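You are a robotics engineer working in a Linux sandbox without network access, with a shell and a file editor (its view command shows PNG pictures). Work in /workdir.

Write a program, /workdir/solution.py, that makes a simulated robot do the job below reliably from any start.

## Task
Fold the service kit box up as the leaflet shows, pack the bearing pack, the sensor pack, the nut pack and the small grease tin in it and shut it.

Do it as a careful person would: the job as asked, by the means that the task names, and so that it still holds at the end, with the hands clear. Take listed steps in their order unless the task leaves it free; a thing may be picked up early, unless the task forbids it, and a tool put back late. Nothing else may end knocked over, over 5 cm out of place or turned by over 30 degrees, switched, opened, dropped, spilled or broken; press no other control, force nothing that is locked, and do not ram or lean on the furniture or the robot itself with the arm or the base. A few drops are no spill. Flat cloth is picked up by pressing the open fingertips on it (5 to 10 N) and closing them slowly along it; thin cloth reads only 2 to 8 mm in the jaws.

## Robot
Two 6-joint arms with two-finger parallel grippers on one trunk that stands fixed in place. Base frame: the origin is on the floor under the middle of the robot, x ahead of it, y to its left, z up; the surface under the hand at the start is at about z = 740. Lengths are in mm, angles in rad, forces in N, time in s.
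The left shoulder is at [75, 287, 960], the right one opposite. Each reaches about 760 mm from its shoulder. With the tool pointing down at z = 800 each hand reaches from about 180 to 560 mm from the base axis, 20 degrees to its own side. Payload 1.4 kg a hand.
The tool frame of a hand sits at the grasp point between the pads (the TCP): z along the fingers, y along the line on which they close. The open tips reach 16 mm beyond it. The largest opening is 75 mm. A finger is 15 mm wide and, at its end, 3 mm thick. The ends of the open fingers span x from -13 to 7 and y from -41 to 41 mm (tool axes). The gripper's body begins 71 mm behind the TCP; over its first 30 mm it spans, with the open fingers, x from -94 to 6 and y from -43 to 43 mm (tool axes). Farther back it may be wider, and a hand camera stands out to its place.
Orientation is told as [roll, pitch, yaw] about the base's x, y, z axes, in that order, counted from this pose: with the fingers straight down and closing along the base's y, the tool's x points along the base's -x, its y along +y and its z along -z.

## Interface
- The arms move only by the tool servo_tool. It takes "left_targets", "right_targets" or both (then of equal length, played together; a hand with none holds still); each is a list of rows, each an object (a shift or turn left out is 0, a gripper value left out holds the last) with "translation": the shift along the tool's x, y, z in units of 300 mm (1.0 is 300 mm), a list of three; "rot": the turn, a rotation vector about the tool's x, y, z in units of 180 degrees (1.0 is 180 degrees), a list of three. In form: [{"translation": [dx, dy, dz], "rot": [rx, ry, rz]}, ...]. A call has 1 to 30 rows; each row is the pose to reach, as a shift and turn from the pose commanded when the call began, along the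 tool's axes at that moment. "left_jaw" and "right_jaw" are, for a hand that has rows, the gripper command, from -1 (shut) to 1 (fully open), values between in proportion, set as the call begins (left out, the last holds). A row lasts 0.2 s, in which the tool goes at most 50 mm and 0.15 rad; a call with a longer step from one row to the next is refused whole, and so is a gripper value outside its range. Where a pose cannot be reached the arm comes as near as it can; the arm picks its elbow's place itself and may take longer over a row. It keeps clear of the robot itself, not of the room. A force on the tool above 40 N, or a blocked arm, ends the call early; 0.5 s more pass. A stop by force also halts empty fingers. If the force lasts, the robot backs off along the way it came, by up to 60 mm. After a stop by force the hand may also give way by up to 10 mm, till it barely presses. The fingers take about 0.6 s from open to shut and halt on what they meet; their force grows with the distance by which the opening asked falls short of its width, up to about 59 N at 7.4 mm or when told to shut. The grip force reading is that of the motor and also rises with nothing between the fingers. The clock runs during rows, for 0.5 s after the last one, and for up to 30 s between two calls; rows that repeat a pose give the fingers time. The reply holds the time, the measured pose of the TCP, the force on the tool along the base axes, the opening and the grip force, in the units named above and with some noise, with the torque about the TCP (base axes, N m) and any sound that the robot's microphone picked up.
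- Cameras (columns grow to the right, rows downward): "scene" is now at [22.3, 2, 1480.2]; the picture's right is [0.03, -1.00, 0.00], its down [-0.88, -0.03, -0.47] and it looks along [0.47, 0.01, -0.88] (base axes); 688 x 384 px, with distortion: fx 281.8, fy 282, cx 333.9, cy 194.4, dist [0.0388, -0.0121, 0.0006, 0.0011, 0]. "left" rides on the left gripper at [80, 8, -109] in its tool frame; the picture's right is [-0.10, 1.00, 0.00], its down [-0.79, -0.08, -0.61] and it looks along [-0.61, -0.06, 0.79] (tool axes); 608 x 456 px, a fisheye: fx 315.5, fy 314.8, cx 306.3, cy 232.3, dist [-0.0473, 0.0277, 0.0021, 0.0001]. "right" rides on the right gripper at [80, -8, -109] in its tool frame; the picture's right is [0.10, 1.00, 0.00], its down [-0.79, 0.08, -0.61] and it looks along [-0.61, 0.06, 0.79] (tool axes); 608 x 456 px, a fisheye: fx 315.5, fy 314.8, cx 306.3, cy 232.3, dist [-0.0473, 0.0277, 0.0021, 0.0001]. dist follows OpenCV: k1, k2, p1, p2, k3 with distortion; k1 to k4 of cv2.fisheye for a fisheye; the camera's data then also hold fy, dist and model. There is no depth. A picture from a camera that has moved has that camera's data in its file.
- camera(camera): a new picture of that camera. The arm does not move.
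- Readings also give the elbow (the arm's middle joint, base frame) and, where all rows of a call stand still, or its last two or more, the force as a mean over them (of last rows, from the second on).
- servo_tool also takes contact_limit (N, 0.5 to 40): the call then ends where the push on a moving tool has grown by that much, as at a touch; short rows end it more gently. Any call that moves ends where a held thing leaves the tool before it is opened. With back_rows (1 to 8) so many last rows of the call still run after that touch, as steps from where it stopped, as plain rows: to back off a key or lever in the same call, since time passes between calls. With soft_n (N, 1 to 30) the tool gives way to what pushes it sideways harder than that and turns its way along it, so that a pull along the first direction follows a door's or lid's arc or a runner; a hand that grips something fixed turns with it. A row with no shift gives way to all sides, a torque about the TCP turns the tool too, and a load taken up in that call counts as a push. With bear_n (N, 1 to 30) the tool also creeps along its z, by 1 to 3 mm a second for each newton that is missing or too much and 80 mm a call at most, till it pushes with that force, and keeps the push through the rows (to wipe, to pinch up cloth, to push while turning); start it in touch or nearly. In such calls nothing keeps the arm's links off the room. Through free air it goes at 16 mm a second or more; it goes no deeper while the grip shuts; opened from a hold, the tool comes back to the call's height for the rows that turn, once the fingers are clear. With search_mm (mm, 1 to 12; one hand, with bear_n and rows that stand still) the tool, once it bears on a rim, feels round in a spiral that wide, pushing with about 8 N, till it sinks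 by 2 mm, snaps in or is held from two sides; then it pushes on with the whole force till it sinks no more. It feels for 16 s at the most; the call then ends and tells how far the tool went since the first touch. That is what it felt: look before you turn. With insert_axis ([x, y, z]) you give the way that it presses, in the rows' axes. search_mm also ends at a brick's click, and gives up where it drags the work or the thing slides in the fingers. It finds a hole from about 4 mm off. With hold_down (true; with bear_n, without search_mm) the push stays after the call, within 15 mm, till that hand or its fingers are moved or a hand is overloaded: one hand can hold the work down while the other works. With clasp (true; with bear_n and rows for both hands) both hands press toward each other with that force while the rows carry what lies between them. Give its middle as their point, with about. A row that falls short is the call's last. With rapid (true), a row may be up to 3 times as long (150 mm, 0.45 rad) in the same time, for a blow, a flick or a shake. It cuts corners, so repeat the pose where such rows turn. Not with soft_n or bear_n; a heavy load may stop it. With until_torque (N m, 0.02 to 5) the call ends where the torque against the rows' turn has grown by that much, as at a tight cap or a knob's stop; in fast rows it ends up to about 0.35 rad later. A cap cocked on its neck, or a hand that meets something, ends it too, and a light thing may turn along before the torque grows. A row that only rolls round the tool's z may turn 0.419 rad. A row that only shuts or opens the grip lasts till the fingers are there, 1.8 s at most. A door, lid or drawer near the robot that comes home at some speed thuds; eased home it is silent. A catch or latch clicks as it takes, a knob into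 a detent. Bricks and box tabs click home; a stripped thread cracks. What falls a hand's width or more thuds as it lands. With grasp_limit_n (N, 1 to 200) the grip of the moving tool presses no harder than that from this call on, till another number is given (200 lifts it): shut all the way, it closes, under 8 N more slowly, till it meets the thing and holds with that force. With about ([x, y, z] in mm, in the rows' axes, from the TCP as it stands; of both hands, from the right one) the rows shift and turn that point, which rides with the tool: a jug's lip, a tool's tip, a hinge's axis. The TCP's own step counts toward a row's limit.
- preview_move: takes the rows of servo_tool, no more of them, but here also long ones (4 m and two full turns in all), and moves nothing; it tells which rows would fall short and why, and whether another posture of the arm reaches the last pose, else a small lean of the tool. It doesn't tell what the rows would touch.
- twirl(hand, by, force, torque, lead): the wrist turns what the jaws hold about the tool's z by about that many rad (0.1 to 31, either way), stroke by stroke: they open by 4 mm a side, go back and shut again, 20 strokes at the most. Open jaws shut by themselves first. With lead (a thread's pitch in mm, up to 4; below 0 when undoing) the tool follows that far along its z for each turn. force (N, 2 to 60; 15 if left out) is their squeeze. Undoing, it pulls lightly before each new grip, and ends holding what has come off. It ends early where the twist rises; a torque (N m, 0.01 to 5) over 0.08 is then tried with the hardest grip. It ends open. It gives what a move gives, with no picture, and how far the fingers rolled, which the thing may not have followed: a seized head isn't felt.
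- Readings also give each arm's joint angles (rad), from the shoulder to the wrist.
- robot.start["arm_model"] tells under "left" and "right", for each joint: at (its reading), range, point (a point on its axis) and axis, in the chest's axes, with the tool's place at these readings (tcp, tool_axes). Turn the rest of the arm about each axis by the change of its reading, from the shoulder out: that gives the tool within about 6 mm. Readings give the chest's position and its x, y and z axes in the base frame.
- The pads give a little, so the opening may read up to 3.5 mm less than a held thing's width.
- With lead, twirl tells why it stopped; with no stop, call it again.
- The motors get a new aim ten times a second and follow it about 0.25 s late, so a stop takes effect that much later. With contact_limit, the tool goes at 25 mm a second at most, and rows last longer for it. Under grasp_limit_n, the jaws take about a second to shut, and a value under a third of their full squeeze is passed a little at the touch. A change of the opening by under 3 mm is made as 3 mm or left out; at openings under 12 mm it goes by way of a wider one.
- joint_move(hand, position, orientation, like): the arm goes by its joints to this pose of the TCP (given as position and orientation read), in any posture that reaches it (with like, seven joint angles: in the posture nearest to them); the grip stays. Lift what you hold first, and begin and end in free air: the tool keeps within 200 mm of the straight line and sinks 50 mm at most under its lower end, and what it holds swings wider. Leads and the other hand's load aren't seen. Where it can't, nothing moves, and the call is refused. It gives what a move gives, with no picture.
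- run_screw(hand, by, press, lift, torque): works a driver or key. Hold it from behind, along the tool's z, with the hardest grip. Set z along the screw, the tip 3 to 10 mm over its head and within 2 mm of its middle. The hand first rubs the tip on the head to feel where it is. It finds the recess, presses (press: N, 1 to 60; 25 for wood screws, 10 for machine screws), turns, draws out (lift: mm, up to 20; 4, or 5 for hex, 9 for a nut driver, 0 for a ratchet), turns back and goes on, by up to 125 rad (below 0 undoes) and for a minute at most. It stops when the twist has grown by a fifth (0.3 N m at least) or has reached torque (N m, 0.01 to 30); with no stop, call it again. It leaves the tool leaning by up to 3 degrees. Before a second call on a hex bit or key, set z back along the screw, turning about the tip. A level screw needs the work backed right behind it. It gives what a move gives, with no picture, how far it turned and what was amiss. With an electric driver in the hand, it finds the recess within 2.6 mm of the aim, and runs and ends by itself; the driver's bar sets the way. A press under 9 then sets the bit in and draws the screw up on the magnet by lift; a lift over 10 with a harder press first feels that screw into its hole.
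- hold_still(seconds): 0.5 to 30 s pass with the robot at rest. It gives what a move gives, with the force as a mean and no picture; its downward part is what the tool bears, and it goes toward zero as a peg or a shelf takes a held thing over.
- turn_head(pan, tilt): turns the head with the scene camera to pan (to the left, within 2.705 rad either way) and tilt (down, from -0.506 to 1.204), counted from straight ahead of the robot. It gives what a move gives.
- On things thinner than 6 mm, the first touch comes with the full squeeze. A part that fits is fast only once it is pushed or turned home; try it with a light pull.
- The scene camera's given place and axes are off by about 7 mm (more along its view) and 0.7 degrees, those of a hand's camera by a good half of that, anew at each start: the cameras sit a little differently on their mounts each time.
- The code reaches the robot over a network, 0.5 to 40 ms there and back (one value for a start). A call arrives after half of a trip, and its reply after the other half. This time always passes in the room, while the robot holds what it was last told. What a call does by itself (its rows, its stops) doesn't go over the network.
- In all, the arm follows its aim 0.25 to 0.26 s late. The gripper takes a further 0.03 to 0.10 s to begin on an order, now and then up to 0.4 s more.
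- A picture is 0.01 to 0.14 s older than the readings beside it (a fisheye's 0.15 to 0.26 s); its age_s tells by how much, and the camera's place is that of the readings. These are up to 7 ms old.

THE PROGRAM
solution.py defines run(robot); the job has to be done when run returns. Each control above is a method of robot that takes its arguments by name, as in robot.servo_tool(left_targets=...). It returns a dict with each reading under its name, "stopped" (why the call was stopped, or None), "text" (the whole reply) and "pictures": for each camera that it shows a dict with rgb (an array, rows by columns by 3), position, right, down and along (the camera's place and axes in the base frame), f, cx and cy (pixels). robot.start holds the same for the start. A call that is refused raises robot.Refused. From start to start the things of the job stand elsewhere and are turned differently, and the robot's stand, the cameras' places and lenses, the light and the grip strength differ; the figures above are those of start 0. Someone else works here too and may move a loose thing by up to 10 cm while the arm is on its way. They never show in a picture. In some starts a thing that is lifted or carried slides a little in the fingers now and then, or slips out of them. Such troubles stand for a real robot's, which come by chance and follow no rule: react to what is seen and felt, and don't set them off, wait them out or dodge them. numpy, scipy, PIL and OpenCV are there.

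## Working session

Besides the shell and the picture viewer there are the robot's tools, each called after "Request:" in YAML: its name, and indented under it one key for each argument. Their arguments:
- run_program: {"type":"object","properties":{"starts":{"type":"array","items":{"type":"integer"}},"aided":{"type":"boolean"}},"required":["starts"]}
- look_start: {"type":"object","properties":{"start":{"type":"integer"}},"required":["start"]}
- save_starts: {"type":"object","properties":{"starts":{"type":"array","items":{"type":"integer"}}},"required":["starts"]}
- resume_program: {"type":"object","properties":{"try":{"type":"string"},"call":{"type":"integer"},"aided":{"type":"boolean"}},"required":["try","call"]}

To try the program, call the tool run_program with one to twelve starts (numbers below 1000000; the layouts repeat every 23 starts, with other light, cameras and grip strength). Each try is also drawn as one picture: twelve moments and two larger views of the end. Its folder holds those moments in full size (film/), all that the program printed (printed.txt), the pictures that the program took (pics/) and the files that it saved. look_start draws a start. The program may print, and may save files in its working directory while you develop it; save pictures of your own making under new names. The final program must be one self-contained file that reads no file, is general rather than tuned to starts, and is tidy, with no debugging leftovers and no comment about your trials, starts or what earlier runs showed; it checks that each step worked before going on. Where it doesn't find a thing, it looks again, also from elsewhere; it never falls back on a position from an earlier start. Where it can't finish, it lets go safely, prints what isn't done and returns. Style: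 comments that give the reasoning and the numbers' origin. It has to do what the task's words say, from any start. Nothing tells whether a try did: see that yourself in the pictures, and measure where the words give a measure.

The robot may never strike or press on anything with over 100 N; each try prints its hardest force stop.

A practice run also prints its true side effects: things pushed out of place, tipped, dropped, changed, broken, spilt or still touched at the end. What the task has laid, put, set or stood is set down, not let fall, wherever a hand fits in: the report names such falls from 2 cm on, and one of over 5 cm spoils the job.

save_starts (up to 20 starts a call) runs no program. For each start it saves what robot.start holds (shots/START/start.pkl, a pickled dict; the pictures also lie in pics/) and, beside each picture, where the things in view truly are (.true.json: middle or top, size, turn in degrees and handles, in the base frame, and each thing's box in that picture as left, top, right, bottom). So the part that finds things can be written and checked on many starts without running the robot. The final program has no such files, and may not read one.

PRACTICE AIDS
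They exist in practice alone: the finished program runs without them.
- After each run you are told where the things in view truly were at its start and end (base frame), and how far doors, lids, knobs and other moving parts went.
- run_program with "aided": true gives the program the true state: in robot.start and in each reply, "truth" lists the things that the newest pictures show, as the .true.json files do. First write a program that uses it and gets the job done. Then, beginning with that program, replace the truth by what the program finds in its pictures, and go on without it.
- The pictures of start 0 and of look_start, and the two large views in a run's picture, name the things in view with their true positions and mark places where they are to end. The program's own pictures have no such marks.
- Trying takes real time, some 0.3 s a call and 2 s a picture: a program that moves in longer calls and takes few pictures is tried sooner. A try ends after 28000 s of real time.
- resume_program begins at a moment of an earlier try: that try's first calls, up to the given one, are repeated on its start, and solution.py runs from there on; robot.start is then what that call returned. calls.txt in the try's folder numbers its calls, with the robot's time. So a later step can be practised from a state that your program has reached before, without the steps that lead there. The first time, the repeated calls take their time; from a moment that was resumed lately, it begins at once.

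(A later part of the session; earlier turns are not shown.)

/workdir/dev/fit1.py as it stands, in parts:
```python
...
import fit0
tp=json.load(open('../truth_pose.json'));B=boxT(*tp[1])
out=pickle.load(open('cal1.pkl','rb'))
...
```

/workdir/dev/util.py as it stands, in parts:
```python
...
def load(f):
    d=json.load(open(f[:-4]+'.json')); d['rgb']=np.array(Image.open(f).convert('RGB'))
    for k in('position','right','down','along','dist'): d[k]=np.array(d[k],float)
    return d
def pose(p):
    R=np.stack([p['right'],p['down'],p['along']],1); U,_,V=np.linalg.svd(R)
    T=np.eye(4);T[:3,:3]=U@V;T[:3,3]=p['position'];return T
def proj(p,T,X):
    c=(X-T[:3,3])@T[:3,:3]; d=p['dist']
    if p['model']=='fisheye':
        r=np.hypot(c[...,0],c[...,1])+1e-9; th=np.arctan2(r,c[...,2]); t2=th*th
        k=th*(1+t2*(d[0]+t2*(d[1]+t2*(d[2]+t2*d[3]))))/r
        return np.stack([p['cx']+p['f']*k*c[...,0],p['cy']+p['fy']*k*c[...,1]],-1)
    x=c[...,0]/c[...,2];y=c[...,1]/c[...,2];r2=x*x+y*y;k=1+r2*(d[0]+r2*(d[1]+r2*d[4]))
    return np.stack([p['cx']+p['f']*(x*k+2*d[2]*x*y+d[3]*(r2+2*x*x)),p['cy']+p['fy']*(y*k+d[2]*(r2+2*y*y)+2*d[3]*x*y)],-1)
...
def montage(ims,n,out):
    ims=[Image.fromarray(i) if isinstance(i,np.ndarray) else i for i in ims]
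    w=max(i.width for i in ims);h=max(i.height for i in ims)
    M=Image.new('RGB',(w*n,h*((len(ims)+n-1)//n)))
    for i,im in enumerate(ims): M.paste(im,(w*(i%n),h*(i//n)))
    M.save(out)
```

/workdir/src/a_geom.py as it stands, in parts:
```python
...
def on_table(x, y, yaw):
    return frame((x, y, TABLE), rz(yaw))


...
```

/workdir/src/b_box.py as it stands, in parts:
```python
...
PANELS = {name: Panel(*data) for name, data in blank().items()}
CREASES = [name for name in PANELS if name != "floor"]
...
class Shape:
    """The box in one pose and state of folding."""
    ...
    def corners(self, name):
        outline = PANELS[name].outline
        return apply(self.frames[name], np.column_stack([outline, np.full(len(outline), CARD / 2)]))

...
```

View /workdir/start0/pics/000_scene.png

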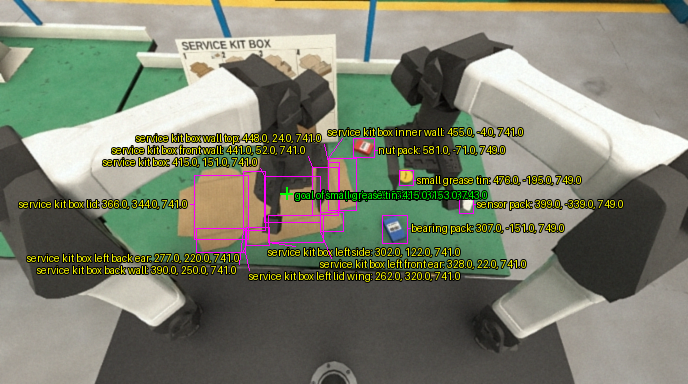

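```bash
cd /workdir/dev; cat > lay.py <<'E'
from util import *
exec(open('../src/a_geom.py').read());exec(open('../src/b_box.py').read())
tp=json.load(open('../truth_pose.json'))
ims=[]
for s in range(23):
    p=load(f'../shots/{s}/pics/000_scene.png');tr=json.load(open(f'../shots/{s}/pics/000_scene.true.json'))
    k=2.6
    xs=np.arange(900,100,-k);ys=np.arange(760,-560,-k)
    X,Y=np.meshgrid(xs,ys,indexing='ij');uv=proj(p,pose(p),np.stack([X,Y,0*X+740],-1)).astype(np.float32)
    im=cv2.remap(p['rgb'],uv[...,0],uv[...,1],cv2.INTER_LINEAR)
    px=lambda P:np.int32(np.c_[(760-P[:,1])/k,(900-P[:,0])/k])
    S=Shape(on_table(*tp[s]),dict.fromkeys(CREASES,0))
    for n in PANELS: cv2.polylines(im,[px(S.corners(n))],True,(255,255,0),1)
    things=tr['things'] if isinstance(tr,dict) else tr
    o=''
    for t in things:
        if 'box' not in t['name']:
            c=t.get('centre') or t.get('top');o+=f" | {t['name'][:7]} {c[0]:.0f},{c[1]:.0f}"
            cv2.circle(im,tuple(px(np.array([c]))[0].tolist()),12,(255,0,255),1)
    for y in(300,-300): cv2.circle(im,tuple(px(np.array([[60,y]]))[0].tolist()),int(560/k),(0,255,255),1)
    cv2.putText(im,str(s),(5,20),0,.7,(255,0,0),2)
    ims.append(im);print(s,np.round(tp[s][:2]),round(np.degrees(tp[s][2])),o)
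montage(ims[:12],3,'../pics/layA.png');montage(ims[12:],3,'../pics/layB.png')
E
python lay.py
```

```text
0 [415. 151.] 14  | bearing 307,-151 | sensor  399,-339 | nut pac 581,-71 | small g 476,-195
1 [389.  69.] -3  | bearing 422,-259 | sensor  522,-142 | nut pac 259,-225 | small g 281,-153
2 [472. 182.] -32  | bearing 637,-164 | sensor  464,-260 | nut pac 406,-94 | small g 497,-92
3 [486. 263.] -24  | bearing 651,-109 | sensor  559,-204 | nut pac 579,-5 | small g 674,45
4 [428. 188.] 13  | bearing 408,-57 | sensor  380,-208 | nut pac 541,-155 | small g 259,4
5 [427. 171.] -10  | bearing 500,-257 | sensor  410,-100 | nut pac 575,-89 | small g 340,-281
6 [352. 119.] -23  | bearing 320,-295 | sensor  506,-277 | nut pac 530,-92 | small g 407,-209
7 [471. 299.] 151  | bearing 414,-43 | sensor  543,-199 | nut pac 719,-43 | small g 559,-50
8 [390. 287.] 15  | bearing 553,-95 | sensor  418,27 | nut pac 289,-71 | small g 235,88
9 [445. 126.] 10  | bearing 375,-242 | sensor  473,-209 | nut pac 573,-173 | small g 635,-318
10 [504. 282.] 2  | bearing 522,-9 | sensor  513,-180 | nut pac 393,-145 | small g 435,-71
11 [329. 133.] 5  | bearing 429,-118 | sensor  558,-38 | nut pac 518,-277 | small g 265,-197
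12 [426. 206.] 10  | bearing 314,-142 | sensor  428,-252 | nut pac 494,-110 | small g 303,-262
13 [494. 169.] 6  | bearing 600,-197 | sensor  499,-220 | nut pac 595,-112 | small g 395,-93
14 [474. 154.] 19  | bearing 577,-271 | sensor  519,-126 | nut pac 617,-90 | small g 349,-180
15 [555. 146.] 37  | bearing 614,-122 | sensor  524,-108 | nut pac 429,-121 | small g 369,-261
16 [425. 211.] -14  | bearing 505,-7 | sensor  410,-41 | nut pac 402,-110 | small g 707,-70
17 [366. 372.] 33  | bearing 405,-175 | sensor  287,-4 | nut pac 381,75 | small g 296,-136
18 [402. 145.] -36  | bearing 445,-81 | sensor  310,-74 | nut pac 347,-147 | small g 538,-173
19 [447. 259.] 3  | bearing 364,-80 | sensor  301,28 | nut pac 527,-42 | small g 389,-230
20 [485. 268.] 32  | bearing 404,-221 | sensor  617,-125 | nut pac 374,8 | small g 528,-126
21 [475. 178.] 24  | bearing 467,-138 | sensor  393,-57 | nut pac 622,-143 | small g 400,-294
22 [494. 104.] 33  | bearing 453,-120 | sensor  399,-337 | nut pac 404,-210 | small g 276,-286
```

View /workdir/pics/layA.png

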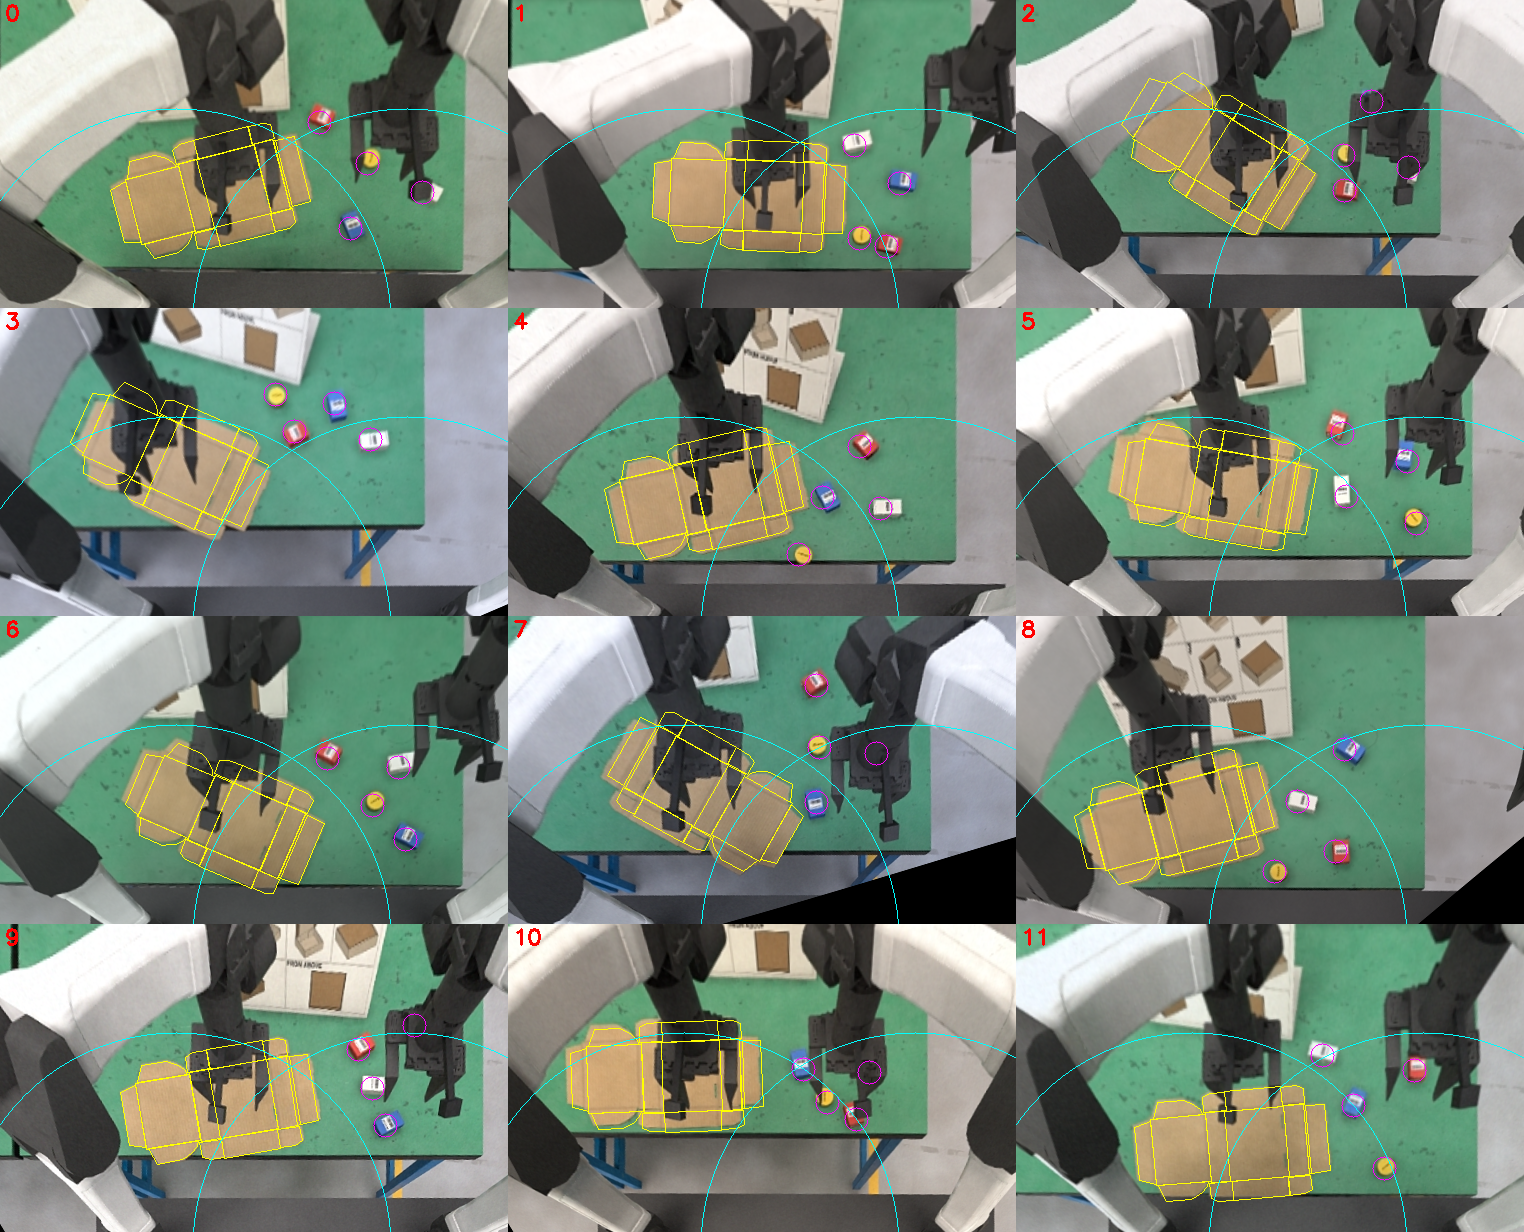

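View /workdir/pics/layB.png

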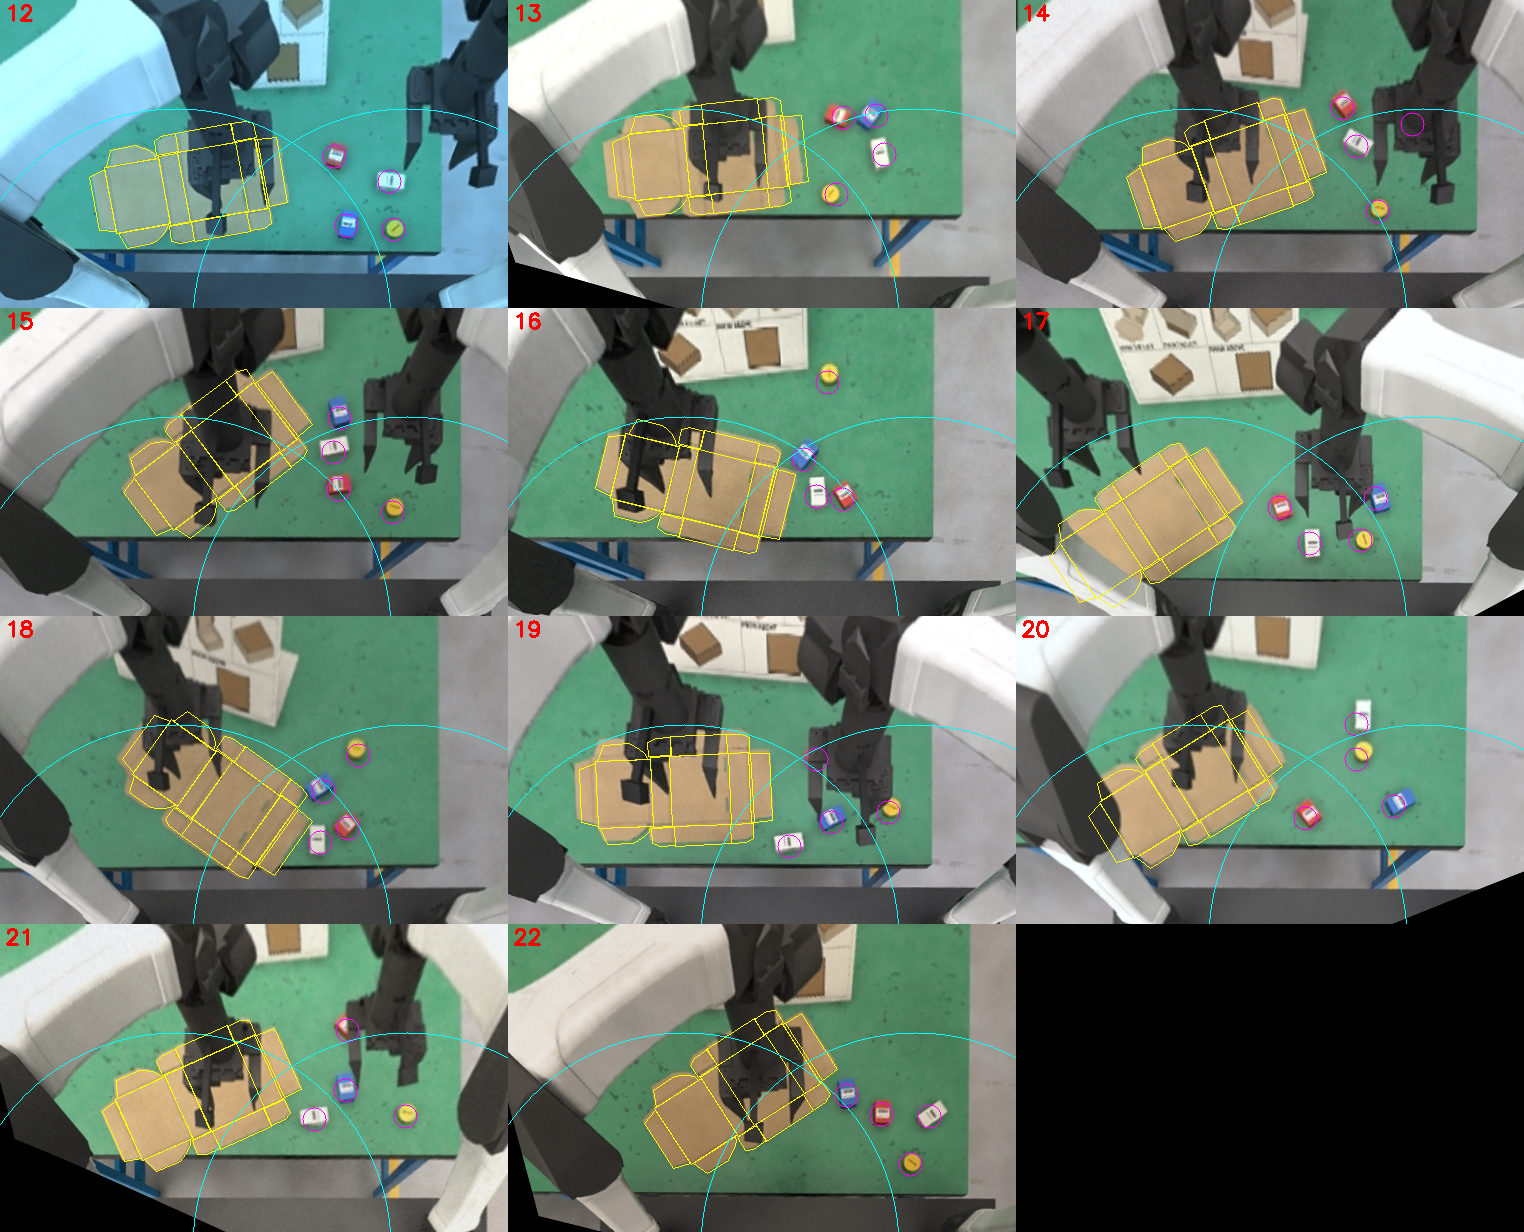

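```bash
cd /workdir; sed -n '/^def run/,$p' runs/021_start1/solution.py; cut -c1-230 runs/021_start1/printed.txt | head -30; python - <<'E'
import json
t=json.load(open('shots/1/pics/000_scene.true.json'))
t=t['things'] if isinstance(t,dict) else t
for x in t[:3]+t[-5:]: print(x)
E
```

```text
def run(robot):
    g=Rig(robot,CAL)
    try: run2(g,robot)
    finally: pickle.dump(g.klog,open('k.pkl','wb'))
def run2(g,robot):
    B=frame((389,69,740),rz(np.radians(-2.7+180)));V=lambda *v:B[:3,:3]@v
    ang=lambda:g.truth['left side']['now']
    xl=(0,-1,0);Y=-30
    def P(x,z,b,w): b=np.radians(b);return at(B,(x,Y,z),(np.sin(b),0,-np.cos(b)),xl,(0,w/2,16))
    def sh(t):
        T=inverse(B)@g.pose('left');w=g.r['left_opening'];F=g.r['left_contact_force'];M=np.array(g.r['left_torque'])-np.cross(g.pose('left')[:3,:3]@(0,w/2+2.7,16),F)/1000
        print(t,'side',ang(),'in',apply(T,(0,w/2,16))[::2],'b',round(np.degrees(np.arcsin(T[0,2])),1),'w',w,g.r['left_gripper_force'],'F',(B[:3,:3].T@F)[::2],'M %.2f'%-M[1])
    def mv(x,z,b,w,F=0,sp=30,M=0,H=0,**k): g.move(left=P(x,z,b,w),speed=sp,force=dict(left=V(-H,0,-F)),point=dict(left=(0,w/2,16)),torque=dict(left=V(0,-M,0)),**k)
    g.move(left=P(78,50,-3,72),right=frame((300,-300,950),DOWN),joint=True,speed=150,jaws=dict(left=72))
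    mv(78,8,-3,72,sp=60,jaws=dict(left=72));g.cam('left')
    mv(78,3,-3,72,2)
    mv(78,3,-3.5,72,26)
    mv(78,3,-3.5,66,26,jaws=dict(left=0),grasp_limit_n=20,hold=8);sh('pinch')
    for b in (5,10,15,20,25,30,35,40,45):
        mv(78,3,b,g.r['left_opening'],26,7,M=.1);sh(f'b{b}')
        if g.r['left_gripper_force']<2: break
    mv(78,3,b,66,12,jaws=dict(left=72));sh('open')
    g.cam('left')
    g.move(left=P(-30,15,0,72),speed=60);g.cam('left');sh('up')
    for F in (10,20,30):
        g.move(left=P(-30,3,0,72),force=dict(left=(0,0,-F)),jaws=dict(left=72),grasp_limit_n=200);sh('press')
        for w in (66,60,54,48): g.move(left=P(-30,3,0,72),force=dict(left=(0,0,-F)),jaws=dict(left=w));print(F,w,g.r['left_opening'],g.r['left_gripper_force'],g.r['left_contact_force'])
pinch side 0.1 in [85.4  0.6] b -2.1 w 59.4 16.1 F [ 0.  24.1] M 0.02
b5 side 10.0 in [82.5  1.6] b 5.6 w 58.9 16.1 F [ 1.7 26.3] M 0.08
b10 side 16.1 in [81.9  1.6] b 10.7 w 58.6 15.4 F [ 0.7 26.3] M 0.10
b15 side 21.3 in [88.   1.9] b 16.8 w 51.7 11.5 F [ 0.8 24.1] M 0.11
b20 side 25.3 in [90.9  1.3] b 22.2 w 47.7 15.8 F [ 2.1 24.9] M 0.22
b25 side 30.7 in [89.6  1.4] b 27.5 w 47.7 17.6 F [-0.7 26.3] M 0.11
b30 side 35.4 in [88.9  0.9] b 32.0 w 47.5 17.5 F [ 1.5 26.7] M 0.20
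b35 side 41.0 in [87.8  0.5] b 37.5 w 47.4 16.4 F [ 2.  23.7] M 0.22
b40 side 45.3 in [87.3  0.1] b 41.7 w 47.4 16.0 F [ 1.9 26. ] M 0.23
MARGIN left -0.017646717172380644 [0.61, 1.17, 1.13, 1.55, 1.17, -1.2]
b45 side 49.9 in [86.7 -0.7] b 46.2 w 47.2 15.7 F [ 8.2 30.8] M 0.69
MARGIN left -0.0037923700274906658 [0.62, 1.13, 1.18, 1.54, 1.17, -1.2]
open side 22.7 in [87.4  1.7] b 47.1 w 71.2 0.1 F [-0.3 16.6] M -0.00
up side 22.7 in [-29.9  14.6] b -0.0 w 72.2 0.0 F [-0.5 -0.5] M -0.01
press side 22.7 in [-25.8   2.3] b 0.7 w 72.2 0.0 F [ 1.8 12.6] M -0.09
10 66 65.9 0.1 [-2.1, 0.9, 11.6]
10 60 60.3 1.9 [-0.7, 1.7, 9.9]
10 54 54.7 2.4 [0.2, 0.3, 10.4]
10 48 48.0 2.1 [0.3, 0.2, 10.1]
press side 22.7 in [-36.7   3. ] b -1.6 w 71.7 0.0 F [-3.3 21.5] M -1.56
20 66 65.4 0.0 [2.1, -0.1, 20.6]
20 60 60.2 0.0 [2.3, -0.1, 20.0]
20 54 54.1 0.0 [1.8, -1.6, 21.9]
20 48 49.6 8.9 [0.6, 0.9, 20.4]
press side 22.7 in [-35.9   0.6] b -1.3 w 71.2 0.0 F [-4.3 29.3] M -2.12
30 66 65.9 0.0 [3.6, -0.3, 28.5]
30 60 59.7 0.1 [3.7, -0.9, 28.8]
30 54 53.4 0.0 [2.3, -0.8, 29.8]
30 48 49.4 6.0 [1.7, -0.7, 29.7]
{'name': 'service kit box', 'centre': [389.0, 69.0, 741.0], 'size': [183.0, 153.0, 3.0], 'yaw': -3.0, 'tilt': 0, 'foot_top_z': [740.0, 743.0], 'box': [291, 159, 344, 211]}
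{'name': 'bearing pack', 'centre': [422.0, -259.0, 749.0], 'size': [40.0, 66.0, 18.0], 'yaw': 171.0, 'tilt': 0, 'foot_top_z': [740.0, 758.0], 'box': [411, 167, 434, 184]}
{'name': 'service kit box inside', 'top': [389.0, 71.0, 743.0], 'size': [156.0, 116.0], 'yaw': -3.0}
{'name': 'service kit box back wall', 'centre': [394.0, 171.0, 741.0], 'moves': 'turns', 'axis': [1.0, -0.05, 0.0], 'pivot': [393.0, 146.0, 741.0], 'now': -0.0, 'shut_open': [90.0, 0.0], 'box': [275, 155, 295, 207]}
{'name': 'service kit box inner wall', 'centre': [382.0, -90.0, 741.0], 'handles': [[381.0, -107.0, 741.0]], 'moves': 'turns', 'axis': [-1.0, 0.05, 0.0], 'pivot': [383.0, -65.0, 741.0], 'now': -0.0, 'shut_open': [90.0, 0.0], 'box': [360, 161, 378, 212]}
{'name': 'service kit box left lid wing', 'centre': [292.0, 276.0, 741.0], 'handles': [[277.0, 289.0, 741.0]], 'moves': 'turns', 'axis': [0.05, 1.0, 0.0], 'pivot': [312.0, 272.0, 741.0], 'now': 0.0, 'shut_open': [90.0, 0.0], 'box': [232, 200, 273, 215]}
{'name': 'service kit box right side', 'centre': [506.0, 64.0, 741.0], 'moves': 'turns', 'axis': [-0.05, -1.0, 0.0], 'pivot': [481.0, 65.0, 741.0], 'now': 0.0, 'shut_open': [90.0, 0.0]}
{'name': 'service kit box right front ear', 'centre': [501.0, -39.0, 741.0], 'handles': [[496.0, -61.0, 741.0]], 'moves': 'turns', 'axis': [-1.0, 0.05, 0.0], 'pivot': [503.0, -10.0, 741.0], 'now': -0.0, 'shut_open': [90.0, 0.0], 'box': [348, 148, 363, 161]}
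```

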